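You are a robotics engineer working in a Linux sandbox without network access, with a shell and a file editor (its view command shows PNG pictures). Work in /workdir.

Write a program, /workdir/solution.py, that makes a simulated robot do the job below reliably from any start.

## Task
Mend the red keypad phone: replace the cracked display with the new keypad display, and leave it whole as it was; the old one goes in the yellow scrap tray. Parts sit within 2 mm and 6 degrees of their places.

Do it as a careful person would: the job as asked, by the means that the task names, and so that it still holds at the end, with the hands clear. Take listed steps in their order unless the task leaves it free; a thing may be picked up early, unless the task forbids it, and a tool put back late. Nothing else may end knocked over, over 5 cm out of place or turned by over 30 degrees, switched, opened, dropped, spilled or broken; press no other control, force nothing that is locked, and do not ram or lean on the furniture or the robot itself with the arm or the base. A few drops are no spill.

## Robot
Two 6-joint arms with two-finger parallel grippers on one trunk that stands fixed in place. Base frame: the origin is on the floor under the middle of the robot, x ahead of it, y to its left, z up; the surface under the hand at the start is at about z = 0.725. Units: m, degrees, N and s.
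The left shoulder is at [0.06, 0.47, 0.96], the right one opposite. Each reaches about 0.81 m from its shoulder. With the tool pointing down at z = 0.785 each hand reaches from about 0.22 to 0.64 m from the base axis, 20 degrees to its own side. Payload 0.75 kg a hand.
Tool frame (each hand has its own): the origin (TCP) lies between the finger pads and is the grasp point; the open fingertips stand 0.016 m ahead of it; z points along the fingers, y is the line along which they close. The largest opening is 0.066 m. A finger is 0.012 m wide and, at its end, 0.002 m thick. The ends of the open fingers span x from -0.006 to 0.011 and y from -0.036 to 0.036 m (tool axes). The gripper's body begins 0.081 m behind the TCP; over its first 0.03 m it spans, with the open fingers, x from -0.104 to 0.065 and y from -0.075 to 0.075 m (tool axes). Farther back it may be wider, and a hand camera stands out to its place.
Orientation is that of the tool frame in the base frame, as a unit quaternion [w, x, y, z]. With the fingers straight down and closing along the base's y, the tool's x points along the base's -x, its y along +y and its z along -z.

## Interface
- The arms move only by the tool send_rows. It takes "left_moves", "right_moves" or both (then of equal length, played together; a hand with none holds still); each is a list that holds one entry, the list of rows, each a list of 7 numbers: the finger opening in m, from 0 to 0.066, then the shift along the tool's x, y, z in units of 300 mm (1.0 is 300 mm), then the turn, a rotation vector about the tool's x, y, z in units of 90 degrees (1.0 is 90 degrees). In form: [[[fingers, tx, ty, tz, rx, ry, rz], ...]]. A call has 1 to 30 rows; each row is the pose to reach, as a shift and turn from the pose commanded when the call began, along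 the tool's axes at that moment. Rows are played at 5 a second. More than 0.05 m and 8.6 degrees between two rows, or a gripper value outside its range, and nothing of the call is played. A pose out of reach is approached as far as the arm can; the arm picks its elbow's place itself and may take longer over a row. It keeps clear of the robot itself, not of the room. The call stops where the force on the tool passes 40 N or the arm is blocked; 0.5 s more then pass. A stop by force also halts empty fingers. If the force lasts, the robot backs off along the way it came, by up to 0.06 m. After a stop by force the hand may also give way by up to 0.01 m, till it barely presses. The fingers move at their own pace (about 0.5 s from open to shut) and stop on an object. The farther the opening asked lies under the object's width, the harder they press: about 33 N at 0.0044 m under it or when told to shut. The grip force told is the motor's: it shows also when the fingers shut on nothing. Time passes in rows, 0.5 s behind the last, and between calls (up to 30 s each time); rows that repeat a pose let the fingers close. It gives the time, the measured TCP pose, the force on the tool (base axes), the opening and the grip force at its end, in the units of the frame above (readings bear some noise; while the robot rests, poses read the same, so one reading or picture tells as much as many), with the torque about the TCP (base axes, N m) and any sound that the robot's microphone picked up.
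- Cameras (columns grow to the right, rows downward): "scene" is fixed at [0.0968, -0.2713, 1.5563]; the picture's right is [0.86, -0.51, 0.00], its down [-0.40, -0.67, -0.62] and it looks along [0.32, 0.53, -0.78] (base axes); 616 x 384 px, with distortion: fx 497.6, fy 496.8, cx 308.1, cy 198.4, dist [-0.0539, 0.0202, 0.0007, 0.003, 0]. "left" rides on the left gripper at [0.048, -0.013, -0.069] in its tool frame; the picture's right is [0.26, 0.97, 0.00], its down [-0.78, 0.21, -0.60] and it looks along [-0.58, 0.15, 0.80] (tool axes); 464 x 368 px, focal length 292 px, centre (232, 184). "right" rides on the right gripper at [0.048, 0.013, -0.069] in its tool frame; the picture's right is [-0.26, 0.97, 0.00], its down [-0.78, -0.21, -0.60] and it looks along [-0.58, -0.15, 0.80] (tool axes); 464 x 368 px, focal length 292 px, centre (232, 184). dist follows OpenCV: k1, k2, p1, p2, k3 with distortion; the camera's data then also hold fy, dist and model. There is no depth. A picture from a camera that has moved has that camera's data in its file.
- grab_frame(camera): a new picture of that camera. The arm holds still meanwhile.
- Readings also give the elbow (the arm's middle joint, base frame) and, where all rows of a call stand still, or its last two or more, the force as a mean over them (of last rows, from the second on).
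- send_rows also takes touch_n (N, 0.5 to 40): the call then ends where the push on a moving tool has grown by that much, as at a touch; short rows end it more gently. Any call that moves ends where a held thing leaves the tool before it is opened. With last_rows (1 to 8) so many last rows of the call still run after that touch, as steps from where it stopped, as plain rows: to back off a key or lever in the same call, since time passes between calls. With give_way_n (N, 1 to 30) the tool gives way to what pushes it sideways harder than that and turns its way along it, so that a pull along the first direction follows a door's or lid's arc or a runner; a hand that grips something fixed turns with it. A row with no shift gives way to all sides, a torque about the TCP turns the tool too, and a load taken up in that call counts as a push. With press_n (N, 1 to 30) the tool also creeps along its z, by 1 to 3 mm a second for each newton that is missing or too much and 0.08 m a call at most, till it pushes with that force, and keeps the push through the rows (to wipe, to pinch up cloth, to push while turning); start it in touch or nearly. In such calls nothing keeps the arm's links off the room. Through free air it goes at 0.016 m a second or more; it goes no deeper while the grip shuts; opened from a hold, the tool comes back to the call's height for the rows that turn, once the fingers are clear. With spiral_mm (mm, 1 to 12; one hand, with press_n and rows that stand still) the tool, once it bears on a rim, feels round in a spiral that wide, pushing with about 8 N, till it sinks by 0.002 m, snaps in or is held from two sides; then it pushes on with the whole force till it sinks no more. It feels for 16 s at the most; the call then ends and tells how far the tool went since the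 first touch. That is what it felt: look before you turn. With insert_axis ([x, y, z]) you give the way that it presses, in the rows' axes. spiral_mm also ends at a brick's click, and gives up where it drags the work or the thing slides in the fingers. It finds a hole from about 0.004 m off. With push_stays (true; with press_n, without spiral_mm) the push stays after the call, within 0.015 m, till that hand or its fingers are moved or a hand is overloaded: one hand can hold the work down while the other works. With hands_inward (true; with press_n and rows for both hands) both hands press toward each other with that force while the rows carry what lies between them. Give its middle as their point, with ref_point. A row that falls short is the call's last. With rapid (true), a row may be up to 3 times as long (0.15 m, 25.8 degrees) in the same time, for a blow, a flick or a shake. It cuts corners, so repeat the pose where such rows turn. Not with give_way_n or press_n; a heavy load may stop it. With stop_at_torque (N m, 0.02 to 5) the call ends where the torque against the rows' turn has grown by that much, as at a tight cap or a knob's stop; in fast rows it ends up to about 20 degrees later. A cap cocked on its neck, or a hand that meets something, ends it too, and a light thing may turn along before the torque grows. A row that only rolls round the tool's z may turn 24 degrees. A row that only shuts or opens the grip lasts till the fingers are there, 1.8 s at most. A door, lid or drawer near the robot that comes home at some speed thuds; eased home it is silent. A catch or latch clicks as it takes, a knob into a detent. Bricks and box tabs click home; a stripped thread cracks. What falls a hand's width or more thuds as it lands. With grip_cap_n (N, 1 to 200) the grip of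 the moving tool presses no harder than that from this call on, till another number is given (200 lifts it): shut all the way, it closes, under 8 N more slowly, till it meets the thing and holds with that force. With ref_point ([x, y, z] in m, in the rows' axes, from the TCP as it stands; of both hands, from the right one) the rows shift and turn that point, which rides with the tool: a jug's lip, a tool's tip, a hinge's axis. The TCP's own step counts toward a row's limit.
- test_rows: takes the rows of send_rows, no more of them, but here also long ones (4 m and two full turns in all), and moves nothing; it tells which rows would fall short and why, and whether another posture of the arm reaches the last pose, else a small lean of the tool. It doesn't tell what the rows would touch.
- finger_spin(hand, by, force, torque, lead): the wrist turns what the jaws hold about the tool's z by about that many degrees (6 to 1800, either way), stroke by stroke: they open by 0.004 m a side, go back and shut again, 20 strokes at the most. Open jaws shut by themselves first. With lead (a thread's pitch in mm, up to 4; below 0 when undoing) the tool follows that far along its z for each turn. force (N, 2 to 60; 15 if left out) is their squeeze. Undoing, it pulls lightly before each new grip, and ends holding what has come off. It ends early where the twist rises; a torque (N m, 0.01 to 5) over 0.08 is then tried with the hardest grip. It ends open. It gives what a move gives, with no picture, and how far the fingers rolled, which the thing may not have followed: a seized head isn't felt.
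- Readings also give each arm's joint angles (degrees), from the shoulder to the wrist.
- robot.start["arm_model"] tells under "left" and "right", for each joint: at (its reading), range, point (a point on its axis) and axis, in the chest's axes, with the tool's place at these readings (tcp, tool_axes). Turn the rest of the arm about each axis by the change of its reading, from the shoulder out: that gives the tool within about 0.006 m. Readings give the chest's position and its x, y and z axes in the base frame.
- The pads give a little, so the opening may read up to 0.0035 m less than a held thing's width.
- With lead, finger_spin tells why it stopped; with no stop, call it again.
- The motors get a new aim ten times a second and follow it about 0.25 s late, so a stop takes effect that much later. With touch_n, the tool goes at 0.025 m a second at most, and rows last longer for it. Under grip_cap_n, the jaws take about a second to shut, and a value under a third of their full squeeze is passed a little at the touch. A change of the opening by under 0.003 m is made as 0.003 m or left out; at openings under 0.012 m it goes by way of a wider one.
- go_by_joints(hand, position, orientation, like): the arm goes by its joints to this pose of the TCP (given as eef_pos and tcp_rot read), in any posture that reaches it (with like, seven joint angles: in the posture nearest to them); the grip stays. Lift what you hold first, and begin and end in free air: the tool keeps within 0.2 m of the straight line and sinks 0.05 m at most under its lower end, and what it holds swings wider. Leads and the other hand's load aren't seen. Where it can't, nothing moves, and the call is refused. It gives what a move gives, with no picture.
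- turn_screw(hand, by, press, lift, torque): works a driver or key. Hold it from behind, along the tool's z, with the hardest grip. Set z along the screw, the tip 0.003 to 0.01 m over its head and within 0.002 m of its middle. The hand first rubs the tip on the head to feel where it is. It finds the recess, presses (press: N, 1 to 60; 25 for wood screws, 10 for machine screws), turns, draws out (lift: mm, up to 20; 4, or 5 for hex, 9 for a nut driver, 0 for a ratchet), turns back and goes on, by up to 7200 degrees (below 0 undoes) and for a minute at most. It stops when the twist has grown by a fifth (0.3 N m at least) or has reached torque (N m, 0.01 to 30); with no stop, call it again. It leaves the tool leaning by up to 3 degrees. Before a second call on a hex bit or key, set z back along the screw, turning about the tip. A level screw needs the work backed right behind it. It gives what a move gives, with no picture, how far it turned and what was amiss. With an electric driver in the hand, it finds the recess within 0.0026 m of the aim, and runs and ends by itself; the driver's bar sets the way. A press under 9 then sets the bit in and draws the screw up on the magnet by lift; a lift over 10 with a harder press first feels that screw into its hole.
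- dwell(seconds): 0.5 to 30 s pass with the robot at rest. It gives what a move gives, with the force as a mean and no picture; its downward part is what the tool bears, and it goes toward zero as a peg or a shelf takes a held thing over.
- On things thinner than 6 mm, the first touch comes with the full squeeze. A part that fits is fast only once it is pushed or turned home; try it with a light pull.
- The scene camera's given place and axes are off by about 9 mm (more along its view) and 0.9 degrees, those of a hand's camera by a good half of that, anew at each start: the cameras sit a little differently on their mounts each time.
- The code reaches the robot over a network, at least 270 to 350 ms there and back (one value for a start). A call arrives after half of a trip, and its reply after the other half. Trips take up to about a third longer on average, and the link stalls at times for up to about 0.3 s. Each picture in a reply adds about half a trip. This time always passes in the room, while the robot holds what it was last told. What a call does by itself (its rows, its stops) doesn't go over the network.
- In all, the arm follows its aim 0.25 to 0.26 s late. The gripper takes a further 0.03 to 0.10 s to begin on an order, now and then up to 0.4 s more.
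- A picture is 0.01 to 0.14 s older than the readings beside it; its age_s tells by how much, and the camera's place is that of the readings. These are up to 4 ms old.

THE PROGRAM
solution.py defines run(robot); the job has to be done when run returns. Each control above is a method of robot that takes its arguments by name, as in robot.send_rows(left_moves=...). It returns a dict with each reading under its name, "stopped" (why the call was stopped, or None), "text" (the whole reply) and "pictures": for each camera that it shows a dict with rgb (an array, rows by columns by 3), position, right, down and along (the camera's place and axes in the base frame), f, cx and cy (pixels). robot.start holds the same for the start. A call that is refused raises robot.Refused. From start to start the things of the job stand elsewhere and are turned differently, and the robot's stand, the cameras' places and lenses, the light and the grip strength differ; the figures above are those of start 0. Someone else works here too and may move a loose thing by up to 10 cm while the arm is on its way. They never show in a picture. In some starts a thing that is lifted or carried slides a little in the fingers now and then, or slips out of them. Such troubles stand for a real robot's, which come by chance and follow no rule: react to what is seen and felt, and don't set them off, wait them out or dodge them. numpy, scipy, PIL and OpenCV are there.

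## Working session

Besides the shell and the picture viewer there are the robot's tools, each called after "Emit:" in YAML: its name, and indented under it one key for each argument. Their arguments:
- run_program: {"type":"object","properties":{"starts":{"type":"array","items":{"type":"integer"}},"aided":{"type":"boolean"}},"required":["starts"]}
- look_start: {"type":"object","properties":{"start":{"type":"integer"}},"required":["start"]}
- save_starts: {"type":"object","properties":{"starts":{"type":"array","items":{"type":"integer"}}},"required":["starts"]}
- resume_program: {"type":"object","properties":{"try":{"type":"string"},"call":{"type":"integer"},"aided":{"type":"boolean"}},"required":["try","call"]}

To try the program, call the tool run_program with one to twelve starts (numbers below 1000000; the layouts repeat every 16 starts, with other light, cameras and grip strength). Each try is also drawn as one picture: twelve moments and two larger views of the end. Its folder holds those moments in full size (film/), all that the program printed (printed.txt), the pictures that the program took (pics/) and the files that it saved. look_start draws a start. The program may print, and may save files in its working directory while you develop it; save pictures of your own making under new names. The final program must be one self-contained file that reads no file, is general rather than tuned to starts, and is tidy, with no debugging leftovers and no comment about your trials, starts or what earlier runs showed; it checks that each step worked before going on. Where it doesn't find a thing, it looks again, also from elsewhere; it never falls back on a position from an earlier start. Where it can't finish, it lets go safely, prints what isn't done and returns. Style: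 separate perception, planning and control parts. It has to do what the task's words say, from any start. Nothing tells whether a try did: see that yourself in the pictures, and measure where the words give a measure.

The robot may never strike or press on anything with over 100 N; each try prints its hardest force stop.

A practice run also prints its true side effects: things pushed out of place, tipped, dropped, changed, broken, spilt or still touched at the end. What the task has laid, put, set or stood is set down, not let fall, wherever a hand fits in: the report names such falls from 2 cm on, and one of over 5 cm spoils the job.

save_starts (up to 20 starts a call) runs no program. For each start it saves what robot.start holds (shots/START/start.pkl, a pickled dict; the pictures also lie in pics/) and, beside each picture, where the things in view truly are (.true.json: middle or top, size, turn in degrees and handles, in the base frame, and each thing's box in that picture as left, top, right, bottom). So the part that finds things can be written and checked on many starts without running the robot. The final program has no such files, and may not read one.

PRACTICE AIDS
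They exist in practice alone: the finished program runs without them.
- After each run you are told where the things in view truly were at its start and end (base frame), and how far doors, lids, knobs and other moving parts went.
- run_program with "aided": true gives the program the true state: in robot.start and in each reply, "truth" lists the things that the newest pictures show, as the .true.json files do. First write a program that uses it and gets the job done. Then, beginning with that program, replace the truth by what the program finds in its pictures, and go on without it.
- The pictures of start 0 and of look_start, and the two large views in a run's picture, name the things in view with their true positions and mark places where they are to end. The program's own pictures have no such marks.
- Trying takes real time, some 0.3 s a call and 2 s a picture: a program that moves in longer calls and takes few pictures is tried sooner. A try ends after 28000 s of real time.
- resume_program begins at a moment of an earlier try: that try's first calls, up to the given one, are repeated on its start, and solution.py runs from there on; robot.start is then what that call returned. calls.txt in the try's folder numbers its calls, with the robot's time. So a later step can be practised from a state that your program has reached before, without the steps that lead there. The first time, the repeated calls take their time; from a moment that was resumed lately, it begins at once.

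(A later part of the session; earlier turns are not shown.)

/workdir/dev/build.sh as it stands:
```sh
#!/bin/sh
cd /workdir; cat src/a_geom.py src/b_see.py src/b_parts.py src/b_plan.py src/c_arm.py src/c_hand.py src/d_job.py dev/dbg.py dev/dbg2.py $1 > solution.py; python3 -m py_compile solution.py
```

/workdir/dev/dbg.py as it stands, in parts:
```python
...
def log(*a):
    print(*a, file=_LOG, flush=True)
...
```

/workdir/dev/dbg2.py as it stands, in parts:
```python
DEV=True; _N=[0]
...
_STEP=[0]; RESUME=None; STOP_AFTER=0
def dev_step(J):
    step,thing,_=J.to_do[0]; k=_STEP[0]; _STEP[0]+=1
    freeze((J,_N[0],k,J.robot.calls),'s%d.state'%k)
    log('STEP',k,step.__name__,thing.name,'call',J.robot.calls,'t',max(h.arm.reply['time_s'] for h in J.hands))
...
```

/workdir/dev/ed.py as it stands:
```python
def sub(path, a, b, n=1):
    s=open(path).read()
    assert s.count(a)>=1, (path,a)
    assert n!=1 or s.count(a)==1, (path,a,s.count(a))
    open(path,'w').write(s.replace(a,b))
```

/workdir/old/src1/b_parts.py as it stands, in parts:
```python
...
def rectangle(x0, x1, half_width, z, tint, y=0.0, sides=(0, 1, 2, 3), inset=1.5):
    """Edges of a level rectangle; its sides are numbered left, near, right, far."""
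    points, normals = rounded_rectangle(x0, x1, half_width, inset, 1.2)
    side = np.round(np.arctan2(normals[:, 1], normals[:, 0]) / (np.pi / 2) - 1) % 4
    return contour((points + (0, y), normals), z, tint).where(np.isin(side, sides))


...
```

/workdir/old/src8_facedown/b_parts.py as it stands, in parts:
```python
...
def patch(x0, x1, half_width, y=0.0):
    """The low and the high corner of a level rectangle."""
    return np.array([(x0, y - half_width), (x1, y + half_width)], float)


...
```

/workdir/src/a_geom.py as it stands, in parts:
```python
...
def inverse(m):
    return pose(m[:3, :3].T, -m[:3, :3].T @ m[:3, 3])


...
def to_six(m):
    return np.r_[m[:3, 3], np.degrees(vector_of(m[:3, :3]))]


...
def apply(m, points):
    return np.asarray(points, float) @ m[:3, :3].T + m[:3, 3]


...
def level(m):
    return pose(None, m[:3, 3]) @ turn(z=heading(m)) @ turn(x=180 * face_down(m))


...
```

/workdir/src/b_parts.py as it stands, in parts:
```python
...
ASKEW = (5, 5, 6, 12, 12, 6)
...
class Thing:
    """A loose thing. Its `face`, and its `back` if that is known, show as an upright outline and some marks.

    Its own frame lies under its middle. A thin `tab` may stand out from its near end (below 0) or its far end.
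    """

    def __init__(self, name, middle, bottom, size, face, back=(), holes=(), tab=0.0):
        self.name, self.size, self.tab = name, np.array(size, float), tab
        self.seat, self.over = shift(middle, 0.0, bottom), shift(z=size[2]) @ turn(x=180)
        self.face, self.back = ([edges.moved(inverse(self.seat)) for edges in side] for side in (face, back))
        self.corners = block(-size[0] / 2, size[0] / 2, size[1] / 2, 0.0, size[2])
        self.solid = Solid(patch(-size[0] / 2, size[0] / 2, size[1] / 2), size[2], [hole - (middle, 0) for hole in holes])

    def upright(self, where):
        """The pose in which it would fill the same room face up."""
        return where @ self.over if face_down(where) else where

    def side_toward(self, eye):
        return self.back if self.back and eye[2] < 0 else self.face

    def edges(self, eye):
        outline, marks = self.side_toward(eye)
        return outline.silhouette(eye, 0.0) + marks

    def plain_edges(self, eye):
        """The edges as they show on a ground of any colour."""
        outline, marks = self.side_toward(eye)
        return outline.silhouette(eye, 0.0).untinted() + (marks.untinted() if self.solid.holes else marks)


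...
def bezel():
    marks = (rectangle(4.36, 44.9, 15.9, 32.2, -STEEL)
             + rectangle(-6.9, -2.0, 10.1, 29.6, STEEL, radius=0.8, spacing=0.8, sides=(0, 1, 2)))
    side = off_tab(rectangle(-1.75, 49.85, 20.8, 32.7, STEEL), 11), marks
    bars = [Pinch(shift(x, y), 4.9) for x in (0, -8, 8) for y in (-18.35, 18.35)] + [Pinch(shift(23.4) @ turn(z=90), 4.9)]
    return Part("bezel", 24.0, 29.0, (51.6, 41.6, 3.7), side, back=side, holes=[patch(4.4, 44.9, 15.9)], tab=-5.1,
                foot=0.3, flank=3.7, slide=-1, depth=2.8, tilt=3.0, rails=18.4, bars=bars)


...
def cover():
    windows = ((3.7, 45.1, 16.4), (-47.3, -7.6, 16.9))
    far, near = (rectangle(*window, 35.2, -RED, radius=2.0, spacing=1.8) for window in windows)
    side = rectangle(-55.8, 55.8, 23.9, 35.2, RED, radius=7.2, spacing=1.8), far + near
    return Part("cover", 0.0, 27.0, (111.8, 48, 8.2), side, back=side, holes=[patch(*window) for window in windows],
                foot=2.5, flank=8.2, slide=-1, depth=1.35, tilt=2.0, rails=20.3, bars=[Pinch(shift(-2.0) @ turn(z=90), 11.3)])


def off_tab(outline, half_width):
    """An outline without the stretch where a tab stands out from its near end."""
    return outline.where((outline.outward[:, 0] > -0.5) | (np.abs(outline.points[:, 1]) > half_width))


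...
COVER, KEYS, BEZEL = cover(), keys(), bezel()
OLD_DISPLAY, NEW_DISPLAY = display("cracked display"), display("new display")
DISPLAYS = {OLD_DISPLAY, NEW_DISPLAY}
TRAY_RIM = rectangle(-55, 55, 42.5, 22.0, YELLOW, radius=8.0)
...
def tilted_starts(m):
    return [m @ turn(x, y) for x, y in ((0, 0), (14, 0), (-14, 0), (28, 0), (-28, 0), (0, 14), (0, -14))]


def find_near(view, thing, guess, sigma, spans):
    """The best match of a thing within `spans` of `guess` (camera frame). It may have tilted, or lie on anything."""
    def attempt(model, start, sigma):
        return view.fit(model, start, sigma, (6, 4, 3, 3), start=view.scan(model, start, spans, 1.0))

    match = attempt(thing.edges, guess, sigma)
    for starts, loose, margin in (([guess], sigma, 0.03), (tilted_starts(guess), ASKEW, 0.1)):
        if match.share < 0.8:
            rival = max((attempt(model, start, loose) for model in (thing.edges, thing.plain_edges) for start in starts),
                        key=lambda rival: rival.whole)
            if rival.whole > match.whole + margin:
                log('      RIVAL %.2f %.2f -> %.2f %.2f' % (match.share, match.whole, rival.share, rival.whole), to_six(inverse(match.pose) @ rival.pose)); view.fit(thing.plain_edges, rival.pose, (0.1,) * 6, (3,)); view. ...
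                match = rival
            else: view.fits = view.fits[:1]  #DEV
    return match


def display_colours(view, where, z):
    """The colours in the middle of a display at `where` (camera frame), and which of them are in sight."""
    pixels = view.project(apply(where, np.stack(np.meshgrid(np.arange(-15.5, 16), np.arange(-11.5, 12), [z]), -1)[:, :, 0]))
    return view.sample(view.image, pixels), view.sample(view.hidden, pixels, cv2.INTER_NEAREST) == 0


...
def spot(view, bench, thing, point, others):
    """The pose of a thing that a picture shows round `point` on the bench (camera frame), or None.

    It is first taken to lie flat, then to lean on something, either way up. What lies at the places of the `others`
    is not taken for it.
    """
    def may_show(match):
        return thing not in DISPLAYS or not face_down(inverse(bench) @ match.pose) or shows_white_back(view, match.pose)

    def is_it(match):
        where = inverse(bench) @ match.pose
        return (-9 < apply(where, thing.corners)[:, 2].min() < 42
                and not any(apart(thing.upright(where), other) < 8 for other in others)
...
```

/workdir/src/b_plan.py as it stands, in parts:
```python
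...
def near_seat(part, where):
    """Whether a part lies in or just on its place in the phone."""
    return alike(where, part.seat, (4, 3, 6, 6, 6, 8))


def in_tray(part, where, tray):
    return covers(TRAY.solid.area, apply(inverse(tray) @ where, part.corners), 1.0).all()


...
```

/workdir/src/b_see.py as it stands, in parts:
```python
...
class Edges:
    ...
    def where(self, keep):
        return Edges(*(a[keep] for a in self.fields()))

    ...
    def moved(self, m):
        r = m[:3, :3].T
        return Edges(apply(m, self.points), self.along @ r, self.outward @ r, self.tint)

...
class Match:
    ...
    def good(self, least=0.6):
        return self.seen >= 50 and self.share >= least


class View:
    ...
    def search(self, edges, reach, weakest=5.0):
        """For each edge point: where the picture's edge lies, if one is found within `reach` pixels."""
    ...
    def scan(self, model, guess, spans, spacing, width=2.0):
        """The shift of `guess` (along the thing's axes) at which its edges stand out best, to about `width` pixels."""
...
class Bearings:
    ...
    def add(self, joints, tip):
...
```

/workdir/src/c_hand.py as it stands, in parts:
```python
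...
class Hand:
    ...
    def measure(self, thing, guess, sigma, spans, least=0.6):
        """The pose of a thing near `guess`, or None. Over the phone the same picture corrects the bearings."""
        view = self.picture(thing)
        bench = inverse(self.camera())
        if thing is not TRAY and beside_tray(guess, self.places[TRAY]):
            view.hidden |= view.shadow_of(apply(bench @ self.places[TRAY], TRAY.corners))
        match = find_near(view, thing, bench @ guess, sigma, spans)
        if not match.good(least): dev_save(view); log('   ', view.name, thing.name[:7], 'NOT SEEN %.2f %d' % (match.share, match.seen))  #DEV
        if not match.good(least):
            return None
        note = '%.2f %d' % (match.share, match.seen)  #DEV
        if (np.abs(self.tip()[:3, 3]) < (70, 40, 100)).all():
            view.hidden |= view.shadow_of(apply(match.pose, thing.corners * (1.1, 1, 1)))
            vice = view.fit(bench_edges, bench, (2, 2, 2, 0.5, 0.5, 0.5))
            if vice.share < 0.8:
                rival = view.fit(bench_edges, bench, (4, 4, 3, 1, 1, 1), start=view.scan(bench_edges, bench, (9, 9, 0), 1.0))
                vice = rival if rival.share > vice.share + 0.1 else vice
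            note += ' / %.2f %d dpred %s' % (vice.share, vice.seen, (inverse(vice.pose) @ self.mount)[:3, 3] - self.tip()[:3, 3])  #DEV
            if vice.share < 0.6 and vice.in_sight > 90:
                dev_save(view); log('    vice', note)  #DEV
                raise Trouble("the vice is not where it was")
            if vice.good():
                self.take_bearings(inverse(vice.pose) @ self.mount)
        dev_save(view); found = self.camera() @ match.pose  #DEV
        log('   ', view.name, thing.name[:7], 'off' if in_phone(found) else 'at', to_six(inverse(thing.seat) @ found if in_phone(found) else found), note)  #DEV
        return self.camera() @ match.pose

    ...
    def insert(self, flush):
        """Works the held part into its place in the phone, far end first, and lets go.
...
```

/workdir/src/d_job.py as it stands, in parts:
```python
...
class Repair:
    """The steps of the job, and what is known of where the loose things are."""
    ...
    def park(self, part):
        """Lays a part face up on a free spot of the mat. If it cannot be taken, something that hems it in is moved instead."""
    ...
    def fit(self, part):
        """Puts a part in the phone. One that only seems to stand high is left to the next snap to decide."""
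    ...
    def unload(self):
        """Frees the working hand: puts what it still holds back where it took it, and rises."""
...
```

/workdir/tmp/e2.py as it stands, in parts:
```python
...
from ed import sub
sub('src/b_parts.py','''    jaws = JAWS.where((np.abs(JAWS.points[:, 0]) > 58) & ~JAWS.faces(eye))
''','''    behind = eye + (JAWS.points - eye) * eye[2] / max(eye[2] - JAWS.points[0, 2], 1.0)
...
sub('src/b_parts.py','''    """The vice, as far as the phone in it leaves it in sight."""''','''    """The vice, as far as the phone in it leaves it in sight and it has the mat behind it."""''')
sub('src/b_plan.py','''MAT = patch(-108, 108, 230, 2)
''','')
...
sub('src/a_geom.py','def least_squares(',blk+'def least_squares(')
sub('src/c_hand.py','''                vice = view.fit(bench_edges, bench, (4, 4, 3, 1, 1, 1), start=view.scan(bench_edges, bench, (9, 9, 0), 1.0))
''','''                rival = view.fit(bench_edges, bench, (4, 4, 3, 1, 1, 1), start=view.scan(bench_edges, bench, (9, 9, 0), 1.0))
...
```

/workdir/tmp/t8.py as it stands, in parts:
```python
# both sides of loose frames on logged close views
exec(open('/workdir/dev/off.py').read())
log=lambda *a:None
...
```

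```bash
cd /workdir; cat > tmp/e3.py <<'EOF'
import sys; sys.path.insert(0,'/workdir/dev')
from ed import sub
s=open('src/b_parts.py').read()
a=s.index('def find_near('); b=s.index('def display_colours(')
s=s[:a]+'''def best_fit(view, models, starts, sigma, spans):
    return max((view.fit(model, start, sigma, (6, 4, 3, 3), start=view.scan(model, start, spans, 1.0))
                for model in models for start in starts), key=lambda match: match.whole)


def find_near(view, thing, guess, sigma, spans):
    """The best match of a thing within `spans` of `guess` (camera frame). It may have tilted, or lie on anything."""
    match = best_fit(view, [thing.edges], [guess], sigma, spans)
    for starts, loose, margin in (([guess], sigma, 0.03), (tilted_starts(guess), ASKEW, 0.1)):
        if match.share < 0.8:
            rival = best_fit(view, (thing.edges, thing.plain_edges), starts, loose, spans)
            if rival.whole > match.whole + margin:
                log('      RIVAL %.2f %.2f -> %.2f %.2f' % (match.share, match.whole, rival.share, rival.whole), to_six(inverse(match.pose) @ rival.pose)); view.fit(thing.plain_edges, rival.pose, (0.1,) * 6, (3,)); view.fits = view.fits[-1:]  #DEV
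                match = rival
            else: view.fits = view.fits[:1]  #DEV
    return match


def either_side(view, thing, match):
    """The match of an open frame, or that of its other side if a close view bears that out better."""
    keep = view.fits[-1:]  #DEV
    own, other = (best_fit(view, (thing.edges, thing.plain_edges), tilted_starts(m)[:3], ASKEW, (3, 3, 0))
                  for m in (match.pose, match.pose @ thing.over))
    log('      SIDES %.2f %.2f' % (own.whole, other.whole)); view.fits = keep  #DEV
    return other if other.whole > own.whole + 0.05 else match


'''+s[b:]
open('src/b_parts.py','w').write(s)
sub('src/b_parts.py','''side, back=side, holes=[patch(4.4''','''side, holes=[patch(4.4''')
sub('src/b_parts.py','''side, back=side, holes=[patch(*window)''','''side, holes=[patch(*window)''')
sub('src/b_parts.py','''    side = off_tab(rectangle(-1.75''','''    face = off_tab(rectangle(-1.75''')
sub('src/b_parts.py','''(51.6, 41.6, 3.7), side,''','''(51.6, 41.6, 3.7), face,''')
sub('src/b_parts.py','''    side = rectangle(-55.8''','''    face = rectangle(-55.8''')
sub('src/b_parts.py','''(111.8, 48, 8.2), side,''','''(111.8, 48, 8.2), face,''')
sub('src/b_parts.py','''DISPLAYS = {OLD_DISPLAY, NEW_DISPLAY}''','''DISPLAYS, FRAMES = {OLD_DISPLAY, NEW_DISPLAY}, {BEZEL, COVER}''')
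sub('src/b_parts.py','''Its `face`, and its `back` if that is known, show''','''Its `face`, and its `back` if that differs, show''')
sub('src/b_parts.py','''    It is first taken to lie flat, then to lean on something, either way up. What lies at the places of the `others`
    is not taken for it.''','''    It is first taken to lie flat, then to lean on something; a display may lie face down. What lies at the places
    of the `others` is not taken for it.''')
sub('src/c_hand.py','''        if not match.good(least): dev_save''','''        if thing in FRAMES and thing is not self.held and match.share < 0.88 and lies_loose(thing, guess):
            match = either_side(view, thing, match)
        if not match.good(least): dev_save''')
sub('src/b_plan.py','''def in_tray(''','''def lies_loose(part, where):
    return where[2, 3] < 50 and not near_seat(part, where)


def in_tray(''')
EOF
python3 tmp/e3.py; grep -n "^DROP" runs/06[6-9]*/log.txt runs/07*/log.txt | cut -c1-120; sed -n '/^def spot/,$p' src/b_parts.py
```

```text
runs/068_start0/log.txt:161:DROP bezel at [23.09 26.1  47.47]
runs/068_start1/log.txt:52:DROP keypad with the key board at [-5.7  60.15 47.13]
runs/068_start1/log.txt:147:DROP cracked display at [ 18.52 -46.62  50.77]
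runs/068_start1/log.txt:219:DROP cracked display at [ -25.   -154.61   49.05]
runs/068_start10/log.txt:29:DROP cover at [-0.07 25.31 49.11]
runs/068_start13/log.txt:119:DROP cracked display at [-10.31 -36.19  49.04]
runs/068_start13/log.txt:300:DROP cracked display at [ -4.87 -90.51  51.71]
runs/068_start13/log.txt:409:DROP new display at [ 17.57 -18.75  49.26]
runs/068_start4/log.txt:79:DROP bezel at [14.34 83.35 45.51]
runs/068_start4/log.txt:143:DROP cracked display at [ 21.06 -72.59  48.18]
runs/068_start6/log.txt:162:DROP bezel at [25.7   7.06 47.37]
runs/068_start6/log.txt:202:DROP bezel at [19.97 56.74 48.09]
runs/068_start8/log.txt:36:DROP cover at [ 2.87 32.6  51.31]
runs/068_start9/log.txt:69:DROP keypad with the key board at [-38.64 -28.01  47.81]
runs/068_start9/log.txt:129:DROP bezel at [23.58 -2.85 47.97]
runs/068_start9/log.txt:182:DROP cracked display at [ 18.03 -60.46  48.26]
def spot(view, bench, thing, point, others):
    """The pose of a thing that a picture shows round `point` on the bench (camera frame), or None.

    It is first taken to lie flat, then to lean on something; a display may lie face down. What lies at the places
    of the `others` is not taken for it.
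    """
    def may_show(match):
        return thing not in DISPLAYS or not face_down(inverse(bench) @ match.pose) or shows_white_back(view, match.pose)

    def is_it(match):
        where = inverse(bench) @ match.pose
        return (-9 < apply(where, thing.corners)[:, 2].min() < 42
                and not any(apart(thing.upright(where), other) < 8 for other in others)
                and not any(rival.whole > match.whole and apart(rival.pose, match.pose) < 20 for rival in matches)
                and (thing not in DISPLAYS or face_down(where) or shows_cracks(view, match.pose) == (thing is OLD_DISPLAY)))

    flat, leaning = [(bench @ shift(*point, 3), 150)], []
    if abs(point[1]) < 110:
        flat += [(bench @ shift(z=28), 60), (bench @ shift(z=12), 80)]
        leaning = [(bench @ shift(0, side * y, z) @ turn(x=-side * tilt), 56)
                   for side in (-1, 1) for y, z in LEDGES for tilt in (22, 38, 54)]
    searches = [(flat, (5, 5, 6, 2, 2, 5)), (flat + leaning, ASKEW)]
    if thing is TRAY:
        searches = [([(bench @ shift(*point), 150)], (5, 5, 1.5, 2, 2, 5))]
    matches, best = [], None
    for frames, sigma in searches:
        sides = [frames] + [[(frame @ thing.over, span) for frame, span in frames]] * bool(thing.back)
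        for model in (thing.edges, thing.plain_edges):
            matches += [match for side in sides for match in sightings(view, model, side, sigma) if may_show(match)]
            best = max(filter(is_it, matches), key=lambda match: match.whole, default=None)
            log('   spot', view.name, thing.name, model.__name__, sigma is ASKEW, len(matches), best and (to_six(inverse(bench) @ best.pose).round(), '%.2f %.2f' % (best.share, best.whole))); view.fits = []  #DEV
            if best: view.fit(model, best.pose, (0.1,) * 6, (3,))  #DEV
            if best and best.share > 0.82:
                return inverse(bench) @ best.pose
    return inverse(bench) @ best.pose if best else None
```

```bash
cd /workdir; cat > dev/m_flip.py <<'EOF'
# stress test: after the scrap step one loose part is physically turned face down (by the robot itself), then forgotten
import copy, re as _re
MOST_TROUBLES=10
_START=int(_re.search(r'start(\d+)',os.getcwd()).group(1))
class Mirror(Part):
    def edges(s,eye): return s.real.edges(apply(inverse(s.over),eye)).moved(s.over)
    def plain_edges(s,eye): return s.real.plain_edges(apply(inverse(s.over),eye)).moved(s.over)
def spoil(J):
    def flip(part):
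        M=copy.copy(part); M.__class__=Mirror; M.real=part; M.back=[]; M.name='mirror '+part.name
        J.places[M]=J.places.pop(part)@inverse(part.over)
        try:
            log('FLIP',part.name); J.park(M); log('FLIPPED')
        except Trouble as t:
            log('TROUBLE in flip',t); J.unload(); J.unsure.discard(M)
        J.places[part]=level(part.upright(J.places.pop(M)@part.over)); J.unsure.add(part)
    return flip
_init=Repair.__init__
def init(J,robot):
    _init(J,robot); J.to_do.insert(6,(J.flip,FLIPS[_START],'flip {}'))
def flip(J,part):
    if not getattr(J,'flipped',0): J.flipped=1; spoil(J)(part)
Repair.__init__=init; Repair.flip=flip
FLIPS={0:BEZEL,2:BEZEL,1:BEZEL,9:BEZEL,5:COVER,8:COVER,6:COVER,10:NEW_DISPLAY,13:NEW_DISPLAY,12:NEW_DISPLAY}
EOF
sed -i 's/^def dev_step(J):/def dev_step(J):\n    _BEAT[0]=time.time()/' dev/dbg2.py
dev/build.sh dev/m_flip.py
```

```text
(no output)
```

Emit:
run_program:
  starts: [0,2,9,5,8,10,13,12]
  aided: true

```text
start 0: the program ran to its end; ended at 847 s after 589 calls; force stops 0; side effects: none; picture: runs/080_start0/film.png
truly, at the start (base frame, m): new keypad display middle [0.367, 0.075, 0.738], turned -90.0 degrees; grey keypad middle [0.342, 0.17, 0.763], turned -90.0 degrees; keypad phone body middle [0.37, 0.17, 0.753], turned -90.0 degrees; steel display bezel middle [0.391, 0.17, 0.76], turned -90.0 degrees; red front cover middle [0.37, 0.17, 0.76], turned -90.0 degrees; cracked display middle [0.391, 0.17, 0.758], turned -90.0 degrees; scrap top [0.37, -0.01, 0.733], turned -90.0 degrees; yellow scrap tray middle [0.37, -0.01, 0.74], turned -90.0 degrees; phone vice middle [0.37, 0.17, 0.742], turned -90.0 degrees; green repair mat middle [0.37, 0.17, 0.73],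 turned -90.0 degrees; spare battery middle [0.55, 0.265, 0.727], turned -84.0 degrees; red screwdriver middle [0.57, 0.013, 0.732], turned -86.0 degrees; charger switch middle [0.525, -0.15, 0.747], turned to -12.0 degrees (shut -12.0, open 12.0); battery charger middle [0.57, -0.12, 0.737], turned -90.0 degrees; spare battery middle [0.574, 0.095, 0.727], turned -88.0 degrees; spare battery middle [0.562, 0.18, 0.727], turned -93.0 degrees
truly, at the end (base frame, m): new keypad display middle [0.392, 0.17, 0.758], turned -90.0 degrees; grey keypad middle [0.343, 0.17, 0.763], turned -90.0 degrees; keypad phone body middle [0.37, 0.17, 0.753], turned -90.0 degrees; steel display bezel middle [0.392, 0.17, 0.76], turned -91.0 degrees; red front cover middle [0.37, 0.17, 0.76], turned -90.0 degrees; cracked display middle [0.375, -0.017, 0.735], turned -138.0 degrees; scrap top [0.374, -0.017, 0.733], turned -90.0 degrees; phone vice middle [0.37, 0.17, 0.742], turned -90.0 degrees; green repair mat middle [0.37, 0.17, 0.73], turned -90.0 degrees; heat knob middle [0.563, -0.457, 0.761], turned to 0.0 degrees (shut 0.0, open 120.0); spare battery middle [0.55, 0.265, 0.727], turned -84.0 degrees; charger switch middle [0.525, -0.15, 0.747], turned to -12.0 degrees (shut -12.0, open 12.0); spare battery middle [0.562, 0.18, 0.727], turned -93.0 degrees; battery charger middle [0.57, -0.12, 0.737], turned -90.0 degrees; yellow scrap tray middle [0.374, -0.017, 0.74], turned -90.0 degrees; yellow cleaning sponge middle [0.665, 0.215, 0.733]
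truly, parts that move: charger switch turns from -12 (shut) to 12 (open) degrees: -12 at the start, -12 to -12 on the way, -12 at the end; stand rest turns from -15 (shut) to 30 (open) degrees: 0 at the start, 0 to 0 on the way, 0 at the end; heat knob turns from 0 (shut) to 120 (open) degrees: 0 at the start, 0 to 0 on the way, 0 at the end
trouble: a move ended early (stopped (left hand): the held thing left the tool; the commanded pose is now the measured one)
trouble: the cover is not where it was expected

start 2: the program ran to its end; ended at 628 s after 430 calls; force stops 0; side effects: none; picture: runs/080_start2/film.png
truly, at the start (base frame, m): new keypad display middle [0.367, -0.075, 0.738], turned -90.0 degrees; grey keypad middle [0.343, 0.02, 0.763], turned -90.0 degrees; keypad phone body middle [0.37, 0.02, 0.753], turned -90.0 degrees; steel display bezel middle [0.392, 0.02, 0.76], turned -90.0 degrees; red front cover middle [0.37, 0.02, 0.76], turned -90.0 degrees; cracked display middle [0.392, 0.02, 0.758], turned -90.0 degrees; scrap top [0.37, -0.16, 0.733], turned -90.0 degrees; yellow scrap tray middle [0.37, -0.16, 0.74], turned -90.0 degrees; phone vice middle [0.37, 0.02, 0.742], turned -90.0 degrees; green repair mat middle [0.37, 0.02, 0.73], turned -90.0 degrees; red screwdriver middle [0.57, -0.137, 0.732], turned -86.0 degrees; charger switch middle [0.525, -0.3, 0.747], turned to -12.0 degrees (shut -12.0, open 12.0); spare battery middle [0.574, -0.055, 0.727], turned -88.0 degrees; battery charger middle [0.57, -0.27, 0.737], turned -90.0 degrees; spare battery middle [0.562, 0.03, 0.727], turned -93.0 degrees; spare battery middle [0.55, 0.115, 0.727], turned -84.0 degrees
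truly, at the end (base frame, m): new keypad display middle [0.391, 0.02, 0.758], turned -90.0 degrees; grey keypad middle [0.342, 0.02, 0.763], turned -90.0 degrees; steel display bezel middle [0.391, 0.02, 0.76], turned -90.0 degrees; red front cover middle [0.37, 0.02, 0.76], turned -90.0 degrees; cracked display middle [0.372, -0.159, 0.735], turned -138.0 degrees; scrap top [0.37, -0.16, 0.733], turned -90.0 degrees; charger switch middle [0.525, -0.3, 0.747], turned to -12.0 degrees (shut -12.0, open 12.0); yellow scrap tray middle [0.37, -0.16, 0.74], turned -90.0 degrees; battery charger middle [0.57, -0.27, 0.737], turned -90.0 degrees; heat knob middle [0.563, -0.607, 0.761], turned to 0.0 degrees (shut 0.0, open 120.0); red screwdriver middle [0.57, -0.137, 0.732], turned -86.0 degrees; spare battery middle [0.55, 0.115, 0.727], turned -84.0 degrees; phone vice middle [0.37, 0.02, 0.742], turned -90.0 degrees; green repair mat middle [0.37, 0.02, 0.73], turned -90.0 degrees
truly, parts that move: charger switch turns from -12 (shut) to 12 (open) degrees: -12 at the start, -12 to -12 on the way, -12 at the end; heat knob turns from 0 (shut) to 120 (open) degrees: 0 at the start, 0 to 0 on the way, 0 at the end
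trouble: a move ended early (stopped in row 6 (right hand): the held thing left the tool; the commanded pose is now the measured one)

start 9: the program ran to its end; ended at 860 s after 608 calls; force stops 0; side effects: none; picture: runs/080_start9/film.png
truly, at the start (base frame, m): new keypad display middle [0.467, -0.125, 0.738], turned -90.0 degrees; grey keypad middle [0.442, -0.03, 0.763], turned -90.0 degrees; keypad phone body middle [0.47, -0.03, 0.753], turned -90.0 degrees; steel display bezel middle [0.491, -0.03, 0.76], turned -90.0 degrees; red front cover middle [0.47, -0.03, 0.76], turned -90.0 degrees; cracked display middle [0.491, -0.03, 0.758], turned -90.0 degrees; scrap top [0.47, -0.21, 0.733], turned -90.0 degrees; yellow scrap tray middle [0.47, -0.21, 0.74], turned -90.0 degrees; phone vice middle [0.47, -0.03, 0.742], turned -90.0 degrees; green repair mat middle [0.47, -0.03, 0.73], turned -90.0 degrees; charger switch middle [0.625, -0.35, 0.747], turned to -12.0 degrees (shut -12.0, open 12.0); red screwdriver middle [0.67, -0.187, 0.732], turned -86.0 degrees; battery charger middle [0.67, -0.32, 0.737], turned -90.0 degrees; spare battery middle [0.674, -0.105, 0.727], turned -88.0 degrees; spare battery middle [0.662, -0.02, 0.727], turned -93.0 degrees; spare battery middle [0.65, 0.065, 0.727], turned -84.0 degrees
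truly, at the end (base frame, m): new keypad display middle [0.49, -0.029, 0.758], turned -90.0 degrees; grey keypad middle [0.441, -0.029, 0.763], turned -90.0 degrees; keypad phone body middle [0.469, -0.029, 0.753], turned -90.0 degrees; steel display bezel middle [0.49, -0.029, 0.76], turned -91.0 degrees; red front cover middle [0.469, -0.029, 0.76], turned -90.0 degrees; cracked display middle [0.474, -0.21, 0.735], turned -150.0 degrees; scrap top [0.47, -0.21, 0.733], turned -90.0 degrees; yellow scrap tray middle [0.47, -0.21, 0.74], turned -90.0 degrees; charger switch middle [0.625, -0.35, 0.747], turned to -12.0 degrees (shut -12.0, open 12.0); battery charger middle [0.67, -0.32, 0.737], turned -90.0 degrees; phone vice middle [0.469, -0.029, 0.742], turned -90.0 degrees; red screwdriver middle [0.67, -0.187, 0.732], turned -86.0 degrees
truly, parts that move: charger switch turns from -12 (shut) to 12 (open) degrees: -12 at the start, -12 to -12 on the way, -12 at the end; stand rest turns from -15 (shut) to 30 (open) degrees: 0 at the start, 0 to 0 on the way, 0 at the end
trouble: the fingers shut beside the cracked display
trouble: a move ended early (stopped in row 7 (left hand): the held thing left the tool; the commanded pose is now the measured one)

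start 5: the program ran to its end; ended at 448 s after 311 calls; force stops 0; side effects: none; picture: runs/080_start5/film.png
truly, at the start (base frame, m): new keypad display middle [0.368, 0.025, 0.738], turned -90.0 degrees; grey keypad middle [0.343, 0.12, 0.763], turned -90.0 degrees; keypad phone body middle [0.37, 0.12, 0.753], turned -90.0 degrees; steel display bezel middle [0.392, 0.12, 0.76], turned -90.0 degrees; red front cover middle [0.37, 0.12, 0.76], turned -90.0 degrees; cracked display middle [0.392, 0.12, 0.758], turned -90.0 degrees; scrap top [0.37, -0.06, 0.733], turned -90.0 degrees; yellow scrap tray middle [0.37, -0.06, 0.74], turned -90.0 degrees; charger switch middle [0.525, -0.2, 0.747], turned to -12.0 degrees (shut -12.0, open 12.0); phone vice middle [0.37, 0.12, 0.742], turned -90.0 degrees; red screwdriver middle [0.57, -0.037, 0.732], turned -86.0 degrees; green repair mat middle [0.37, 0.12, 0.73], turned -90.0 degrees; battery charger middle [0.57, -0.17, 0.737], turned -90.0 degrees; spare battery middle [0.55, 0.215, 0.727], turned -84.0 degrees; spare battery middle [0.574, 0.045, 0.727], turned -88.0 degrees; spare battery middle [0.562, 0.13, 0.727], turned -93.0 degrees
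truly, at the end (base frame, m): new keypad display middle [0.391, 0.12, 0.758], turned -90.0 degrees; grey keypad middle [0.342, 0.12, 0.763], turned -90.0 degrees; steel display bezel middle [0.391, 0.12, 0.76], turned -91.0 degrees; red front cover middle [0.37, 0.12, 0.76], turned -90.0 degrees; heat knob middle [0.563, -0.507, 0.761], turned to 0.0 degrees (shut 0.0, open 120.0); charger switch middle [0.525, -0.2, 0.747], turned to -12.0 degrees (shut -12.0, open 12.0); phone vice middle [0.37, 0.12, 0.742], turned -90.0 degrees; green repair mat middle [0.37, 0.12, 0.73], turned -90.0 degrees; spare battery middle [0.55, 0.215, 0.727], turned -84.0 degrees; battery charger middle [0.57, -0.17, 0.737], turned -90.0 degrees; yellow scrap tray middle [0.37, -0.06, 0.74], turned -90.0 degrees; spare battery middle [0.562, 0.13, 0.727], turned -93.0 degrees
truly, parts that move: charger switch turns from -12 (shut) to 12 (open) degrees: -12 at the start, -12 to -12 on the way, -12 at the end; heat knob turns from 0 (shut) to 120 (open) degrees: 0 at the start, 0 to 0 on the way, 0 at the end

start 8: the program ran to its end; ended at 639 s after 432 calls; force stops 0; side effects: none; picture: runs/080_start8/film.png
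truly, at the start (base frame, m): new keypad display middle [0.367, -0.125, 0.738], turned -90.0 degrees; grey keypad middle [0.342, -0.03, 0.763], turned -90.0 degrees; keypad phone body middle [0.37, -0.03, 0.753], turned -90.0 degrees; steel display bezel middle [0.391, -0.03, 0.76], turned -90.0 degrees; red front cover middle [0.37, -0.03, 0.76], turned -90.0 degrees; cracked display middle [0.391, -0.03, 0.758], turned -90.0 degrees; scrap top [0.37, -0.21, 0.733], turned -90.0 degrees; yellow scrap tray middle [0.37, -0.21, 0.74], turned -90.0 degrees; charger switch middle [0.525, -0.35, 0.747], turned to -12.0 degrees (shut -12.0, open 12.0); red screwdriver middle [0.57, -0.187, 0.732], turned -86.0 degrees; battery charger middle [0.57, -0.32, 0.737], turned -90.0 degrees; phone vice middle [0.37, -0.03, 0.742], turned -90.0 degrees; green repair mat middle [0.37, -0.03, 0.73], turned -90.0 degrees; spare battery middle [0.574, -0.105, 0.727], turned -88.0 degrees; spare battery middle [0.55, 0.065, 0.727], turned -84.0 degrees; spare battery middle [0.562, -0.02, 0.727], turned -93.0 degrees
truly, at the end (base frame, m): new keypad display middle [0.391, -0.03, 0.758], turned -90.0 degrees; grey keypad middle [0.343, -0.031, 0.763], turned -90.0 degrees; keypad phone body middle [0.37, -0.03, 0.753], turned -90.0 degrees; steel display bezel middle [0.392, -0.03, 0.76], turned -91.0 degrees; red front cover middle [0.37, -0.03, 0.76], turned -90.0 degrees; cracked display middle [0.373, -0.208, 0.735], turned -150.0 degrees; scrap top [0.37, -0.21, 0.733], turned -90.0 degrees; yellow scrap tray middle [0.37, -0.21, 0.74], turned -90.0 degrees; charger switch middle [0.525, -0.35, 0.747], turned to -12.0 degrees (shut -12.0, open 12.0); battery charger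 middle [0.57, -0.32, 0.737], turned -90.0 degrees; stand rest middle [0.653, 0.392, 0.764], turned to 0.0 degrees (shut -15.0, open 30.0); phone stand middle [0.672, 0.38, 0.74], turned -152.0 degrees; phone vice middle [0.37, -0.03, 0.742], turned -90.0 degrees; heat knob middle [0.563, -0.657, 0.761], turned to 0.0 degrees (shut 0.0, open 120.0); green repair mat middle [0.37, -0.03, 0.73], turned -90.0 degrees; spare battery middle [0.574, -0.105, 0.727], turned -88.0 degrees
truly, parts that move: charger switch turns from -12 (shut) to 12 (open) degrees: -12 at the start, -12 to -12 on the way, -12 at the end; stand rest turns from -15 (shut) to 30 (open) degrees: 0 at the start, 0 to 0 on the way, 0 at the end; heat knob turns from 0 (shut) to 120 (open) degrees: 0 at the start, 0 to 0 on the way, 0 at the end

start 10: the program ran to its end; ended at 751 s after 528 calls; force stops 0; side effects: none; picture: runs/080_start10/film.png
truly, at the start (base frame, m): new keypad display middle [0.518, 0.025, 0.738], turned -90.0 degrees; grey keypad middle [0.493, 0.12, 0.763], turned -90.0 degrees; keypad phone body middle [0.52, 0.12, 0.753], turned -90.0 degrees; steel display bezel middle [0.542, 0.12, 0.76], turned -90.0 degrees; red front cover middle [0.52, 0.12, 0.76], turned -90.0 degrees; cracked display middle [0.542, 0.12, 0.758], turned -90.0 degrees; scrap top [0.52, -0.06, 0.733], turned -90.0 degrees; yellow scrap tray middle [0.52, -0.06, 0.74], turned -90.0 degrees; phone vice middle [0.52, 0.12, 0.742], turned -90.0 degrees; green repair mat middle [0.52, 0.12, 0.73], turned -90.0 degrees; spare battery middle [0.7, 0.215, 0.727], turned -84.0 degrees
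truly, at the end (base frame, m): new keypad display middle [0.541, 0.12, 0.758], turned -90.0 degrees; grey keypad middle [0.492, 0.12, 0.763], turned -90.0 degrees; keypad phone body middle [0.52, 0.12, 0.753], turned -90.0 degrees; steel display bezel middle [0.541, 0.12, 0.76], turned -90.0 degrees; red front cover middle [0.52, 0.12, 0.76], turned -90.0 degrees; cracked display middle [0.523, -0.066, 0.735], turned -126.0 degrees; scrap top [0.52, -0.06, 0.733], turned -90.0 degrees; phone vice middle [0.52, 0.12, 0.742], turned -90.0 degrees; green repair mat middle [0.52, 0.12, 0.73], turned -90.0 degrees; yellow scrap tray middle [0.52, -0.06, 0.74], turned -90.0 degrees; charger switch middle [0.675, -0.2, 0.747], turned to -12.0 degrees (shut -12.0, open 12.0)
truly, parts that move: charger switch turns from -12 (shut) to 12 (open) degrees: -12 at the start, -12 to -12 on the way, -12 at the end; stand rest turns from -15 (shut) to 30 (open) degrees: 0 at the start, 0 to 0 on the way, 0 at the end; heat knob turns from 0 (shut) to 120 (open) degrees: 0 at the start, 0 to 0 on the way, 0 at the end

start 13: the program ran to its end; ended at 708 s after 489 calls; force stops 0; side effects: none; picture: runs/080_start13/film.png
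truly, at the start (base frame, m): new keypad display middle [0.417, -0.125, 0.738], turned -90.0 degrees; grey keypad middle [0.392, -0.03, 0.763], turned -90.0 degrees; keypad phone body middle [0.42, -0.03, 0.753], turned -90.0 degrees; red front cover middle [0.42, -0.03, 0.76], turned -90.0 degrees; cracked display middle [0.441, -0.03, 0.758], turned -90.0 degrees; scrap top [0.331, -0.156, 0.733], turned -179.0 degrees; phone vice middle [0.42, -0.03, 0.742], turned -90.0 degrees; green repair mat middle [0.42, -0.03, 0.73], turned -90.0 degrees; charger switch middle [0.575, -0.35, 0.747], turned to -12.0 degrees (shut -12.0, open 12.0); battery charger middle [0.62, -0.32, 0.737], turned -90.0 degrees; yellow scrap tray middle [0.331, -0.156, 0.74], turned -179.0 degrees; red screwdriver middle [0.62, -0.187, 0.732], turned -86.0 degrees; spare battery middle [0.6, 0.065, 0.727], turned -84.0 degrees; spare battery middle [0.612, -0.02, 0.727], turned -93.0 degrees; spare battery middle [0.624, -0.105, 0.727], turned -88.0 degrees; battery charger cord middle [0.779, -0.312, 0.734]
truly, at the end (base frame, m): new keypad display middle [0.441, -0.029, 0.758], turned -90.0 degrees; grey keypad middle [0.392, -0.029, 0.763], turned -90.0 degrees; keypad phone body middle [0.42, -0.029, 0.753], turned -90.0 degrees; steel display bezel middle [0.441, -0.029, 0.76], turned -91.0 degrees; red front cover middle [0.42, -0.029, 0.76], turned -90.0 degrees; cracked display middle [0.333, -0.152, 0.735], turned -167.0 degrees; scrap top [0.331, -0.156, 0.733], turned -179.0 degrees; charger switch middle [0.575, -0.35, 0.747], turned to -12.0 degrees (shut -12.0, open 12.0); yellow scrap tray middle [0.331, -0.156, 0.74], turned -179.0 degrees; battery charger middle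 [0.62, -0.32, 0.737], turned -90.0 degrees; stand rest middle [0.703, 0.392, 0.764], turned to 0.0 degrees (shut -15.0, open 30.0); cleaning brush middle [0.68, 0.475, 0.735], turned -136.0 degrees; phone vice middle [0.42, -0.029, 0.742], turned -90.0 degrees; green repair mat middle [0.42, -0.03, 0.73], turned -90.0 degrees
truly, parts that move: charger switch turns from -12 (shut) to 12 (open) degrees: -12 at the start, -12 to -12 on the way, -12 at the end; stand rest turns from -15 (shut) to 30 (open) degrees: 0 at the start, 0 to 0 on the way, 0 at the end
trouble: the bezel is not where it was expected

start 12: the program ran to its end; ended at 695 s after 472 calls; force stops 0; side effects: none; picture: runs/080_start12/film.png
truly, at the start (base frame, m): new keypad display middle [0.417, 0.075, 0.738], turned -90.0 degrees; grey keypad middle [0.392, 0.17, 0.763], turned -90.0 degrees; keypad phone body middle [0.42, 0.17, 0.753], turned -90.0 degrees; steel display bezel middle [0.441, 0.17, 0.76], turned -90.0 degrees; red front cover middle [0.42, 0.17, 0.76], turned -90.0 degrees; cracked display middle [0.441, 0.17, 0.758], turned -90.0 degrees; scrap top [0.42, -0.01, 0.733], turned -90.0 degrees; yellow scrap tray middle [0.42, -0.01, 0.74], turned -90.0 degrees; phone vice middle [0.42, 0.17, 0.742], turned -90.0 degrees; green repair mat middle [0.42, 0.17, 0.73], turned -90.0 degrees; spare battery middle [0.6, 0.265, 0.727], turned -84.0 degrees; charger switch middle [0.575, -0.15, 0.747], turned to -12.0 degrees (shut -12.0, open 12.0); spare battery middle [0.612, 0.18, 0.727], turned -93.0 degrees; red screwdriver middle [0.62, 0.013, 0.732], turned -86.0 degrees; battery charger middle [0.62, -0.12, 0.737], turned -90.0 degrees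; yellow cleaning sponge middle [0.715, 0.215, 0.733]
truly, at the end (base frame, m): new keypad display middle [0.441, 0.171, 0.758], turned -90.0 degrees; grey keypad middle [0.392, 0.17, 0.763], turned -90.0 degrees; keypad phone body middle [0.42, 0.17, 0.753], turned -90.0 degrees; steel display bezel middle [0.441, 0.17, 0.76], turned -90.0 degrees; red front cover middle [0.42, 0.17, 0.76], turned -90.0 degrees; cracked display middle [0.422, -0.011, 0.735], turned -138.0 degrees; scrap top [0.42, -0.01, 0.733], turned -90.0 degrees; phone vice middle [0.42, 0.17, 0.742], turned -90.0 degrees; green repair mat middle [0.42, 0.17, 0.73], turned -90.0 degrees; heat knob middle [0.613, -0.457, 0.761], turned to 0.0 degrees (shut 0.0, open 120.0); spare battery middle [0.6, 0.265, 0.727], turned -84.0 degrees; charger switch middle [0.575, -0.15, 0.747], turned to -12.0 degrees (shut -12.0, open 12.0); spare battery middle [0.612, 0.18, 0.727], turned -93.0 degrees
truly, parts that move: charger switch turns from -12 (shut) to 12 (open) degrees: -12 at the start, -12 to -12 on the way, -12 at the end; heat knob turns from 0 (shut) to 120 (open) degrees: 0 at the start, 0 to 0 on the way, 0 at the end
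```

```bash
cd /workdir; for d in runs/080_*; do echo "== $d"; grep -E "^(FLIP|PLAN taking|TROUBLE|END|WATCH|Trace|  File|[A-Za-z]*Error)|SIDES|over -1.5|NOT SEEN" $d/log.txt | cut -c1-130; done
```

```text
== runs/080_start0
FLIP bezel
PLAN taking mirror bezel right pinch 5 lean 12 [-70. -97.   0.] ease 27.7 [   5.8  -171.84  219.71   68.01   19.47  -24.63]
      over -1.5 [-1.39  0.62 -0.86  0.75  1.27  0.89] [-1.4 -1.3 -0.1]
FLIPPED
      SIDES 0.65 0.93
      SIDES 0.89 0.67
PLAN taking bezel right pinch 5 lean 18 [-60. -82.   0.] ease 27.1 [   5.8  -171.84  219.71   80.06   48.01  -45.4 ]
TROUBLE a move ended early (stopped (left hand): the held thing left the tool; the commanded pose is now the measured one)
      SIDES 0.79 1.00
      SIDES 0.88 0.61
      SIDES 0.88 0.63
      SIDES 0.88 0.65
PLAN taking bezel right pinch 5 lean 18 [-60. -82.   0.] ease 27.9 [   5.8  -171.84  219.71   80.06   48.01  -45.4 ]
      over -1.5 [-1.05  1.59 -0.91 -0.52  0.55 -0.12] [ 0.   0.5 -0.9]
      SIDES 0.61 0.51
    v107 cover NOT SEEN 0.55 169
TROUBLE the cover is not where it was expected
      SIDES 0.81 0.62
      SIDES 0.74 0.63
      SIDES 0.72 0.61
      SIDES 0.73 0.62
END DONE calls 589 real 857
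== runs/080_start10
FLIP new display
PLAN taking mirror new display right pinch 5 lean 24 [ -70. -112.    0.] ease 38.1 [-131.16 -117.26  219.57   68.22   18.71  -25.3
      over -1.5 [ 0.39  1.38 -0.78  0.33 -0.34 -0.16] [ 1.6  0.3 -0.5]
FLIPPED
PLAN taking new display left pinch 5 lean 12 [-60. -77.   0.] ease 28.2 [-117.23 -120.88  150.02  -63.4    36.11   52.79]
      over -1.5 [-0.87 -0.23  0.6   0.3   0.65  0.15] [ 0.2  0.3 -0.5]
END DONE calls 528 real 698
== runs/080_start12
FLIP new display
PLAN taking mirror new display right pinch 5 lean 18 [ -70. -102.    0.] ease 29.9 [ -17.27 -182.57  219.64   68.42   18.41  -26.2
      over -1.5 [-0.01 -0.7  -1.09  0.16 -0.26 -0.08] [-1.7 -0.5  0.2]
TROUBLE in flip the fingers do not hold the mirror new display
END DONE calls 472 real 702
== runs/080_start13
FLIP new display
FLIPPED
      SIDES 0.33 0.31
    v055 bezel NOT SEEN 0.29 72
TROUBLE the bezel is not where it was expected
END DONE calls 489 real 722
== runs/080_start2
TROUBLE a move ended early (stopped in row 6 (right hand): the held thing left the tool; the commanded pose is now the measured on
FLIP bezel
PLAN taking mirror bezel right pinch 5 lean 0 [ 70. -92.   0.] ease 26.2 [  -0.43  -16.23  220.04   -1.11  126.4  -126.74]
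TROUBLE in flip a move ended early (stopped (left hand): the held thing left the tool; the commanded pose is now the measured one)
      SIDES 0.85 0.71
      SIDES 0.84 0.65
      SIDES 0.84 0.67
      SIDES 0.83 0.64
      SIDES 0.82 0.61
      SIDES 0.79 0.59
END DONE calls 430 real 609
== runs/080_start5
FLIP cover
TROUBLE in flip no hand can lay the mirror cover aside
END DONE calls 311 real 492
== runs/080_start8
FLIP cover
PLAN taking mirror cover left pinch 0 lean 12 [  0. 143.   0.] ease 24.6 [ -0.57  29.88 149.99 -52.42  90.61  90.45]
TROUBLE in flip a move was refused (it found no way there; nothing moved)
END DONE calls 432 real 611
== runs/080_start9
TROUBLE the fingers shut beside the cracked display
FLIP bezel
PLAN taking mirror bezel left pinch 5 lean 12 [  0. 208.   0.] ease 18.1 [-74.89  23.15 219.39 -24.31  88.   125.82]
      over -1.5 [-1.05  0.61  0.08  0.71 -0.57 -0.28] [ 1.  -0.3 -1.1]
FLIPPED
      SIDES 0.60 0.66
      SIDES 0.59 0.62
      SIDES 0.61 0.61
      SIDES 0.61 0.61
TROUBLE a move ended early (stopped in row 7 (left hand): the held thing left the tool; the commanded pose is now the measured one
      SIDES 0.78 0.94
      SIDES 0.86 0.68
PLAN taking bezel right pinch 5 lean 18 [ 60. -82.   0.] ease 26.2 [-83.4   35.54 219.1   67.72  18.66 -24.63]
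      over -1.5 [-0.31 -0.33  0.03 -0.05  0.11 -0.19] [-0.4 -0.4 -0.7]
END DONE calls 608 real 788
```

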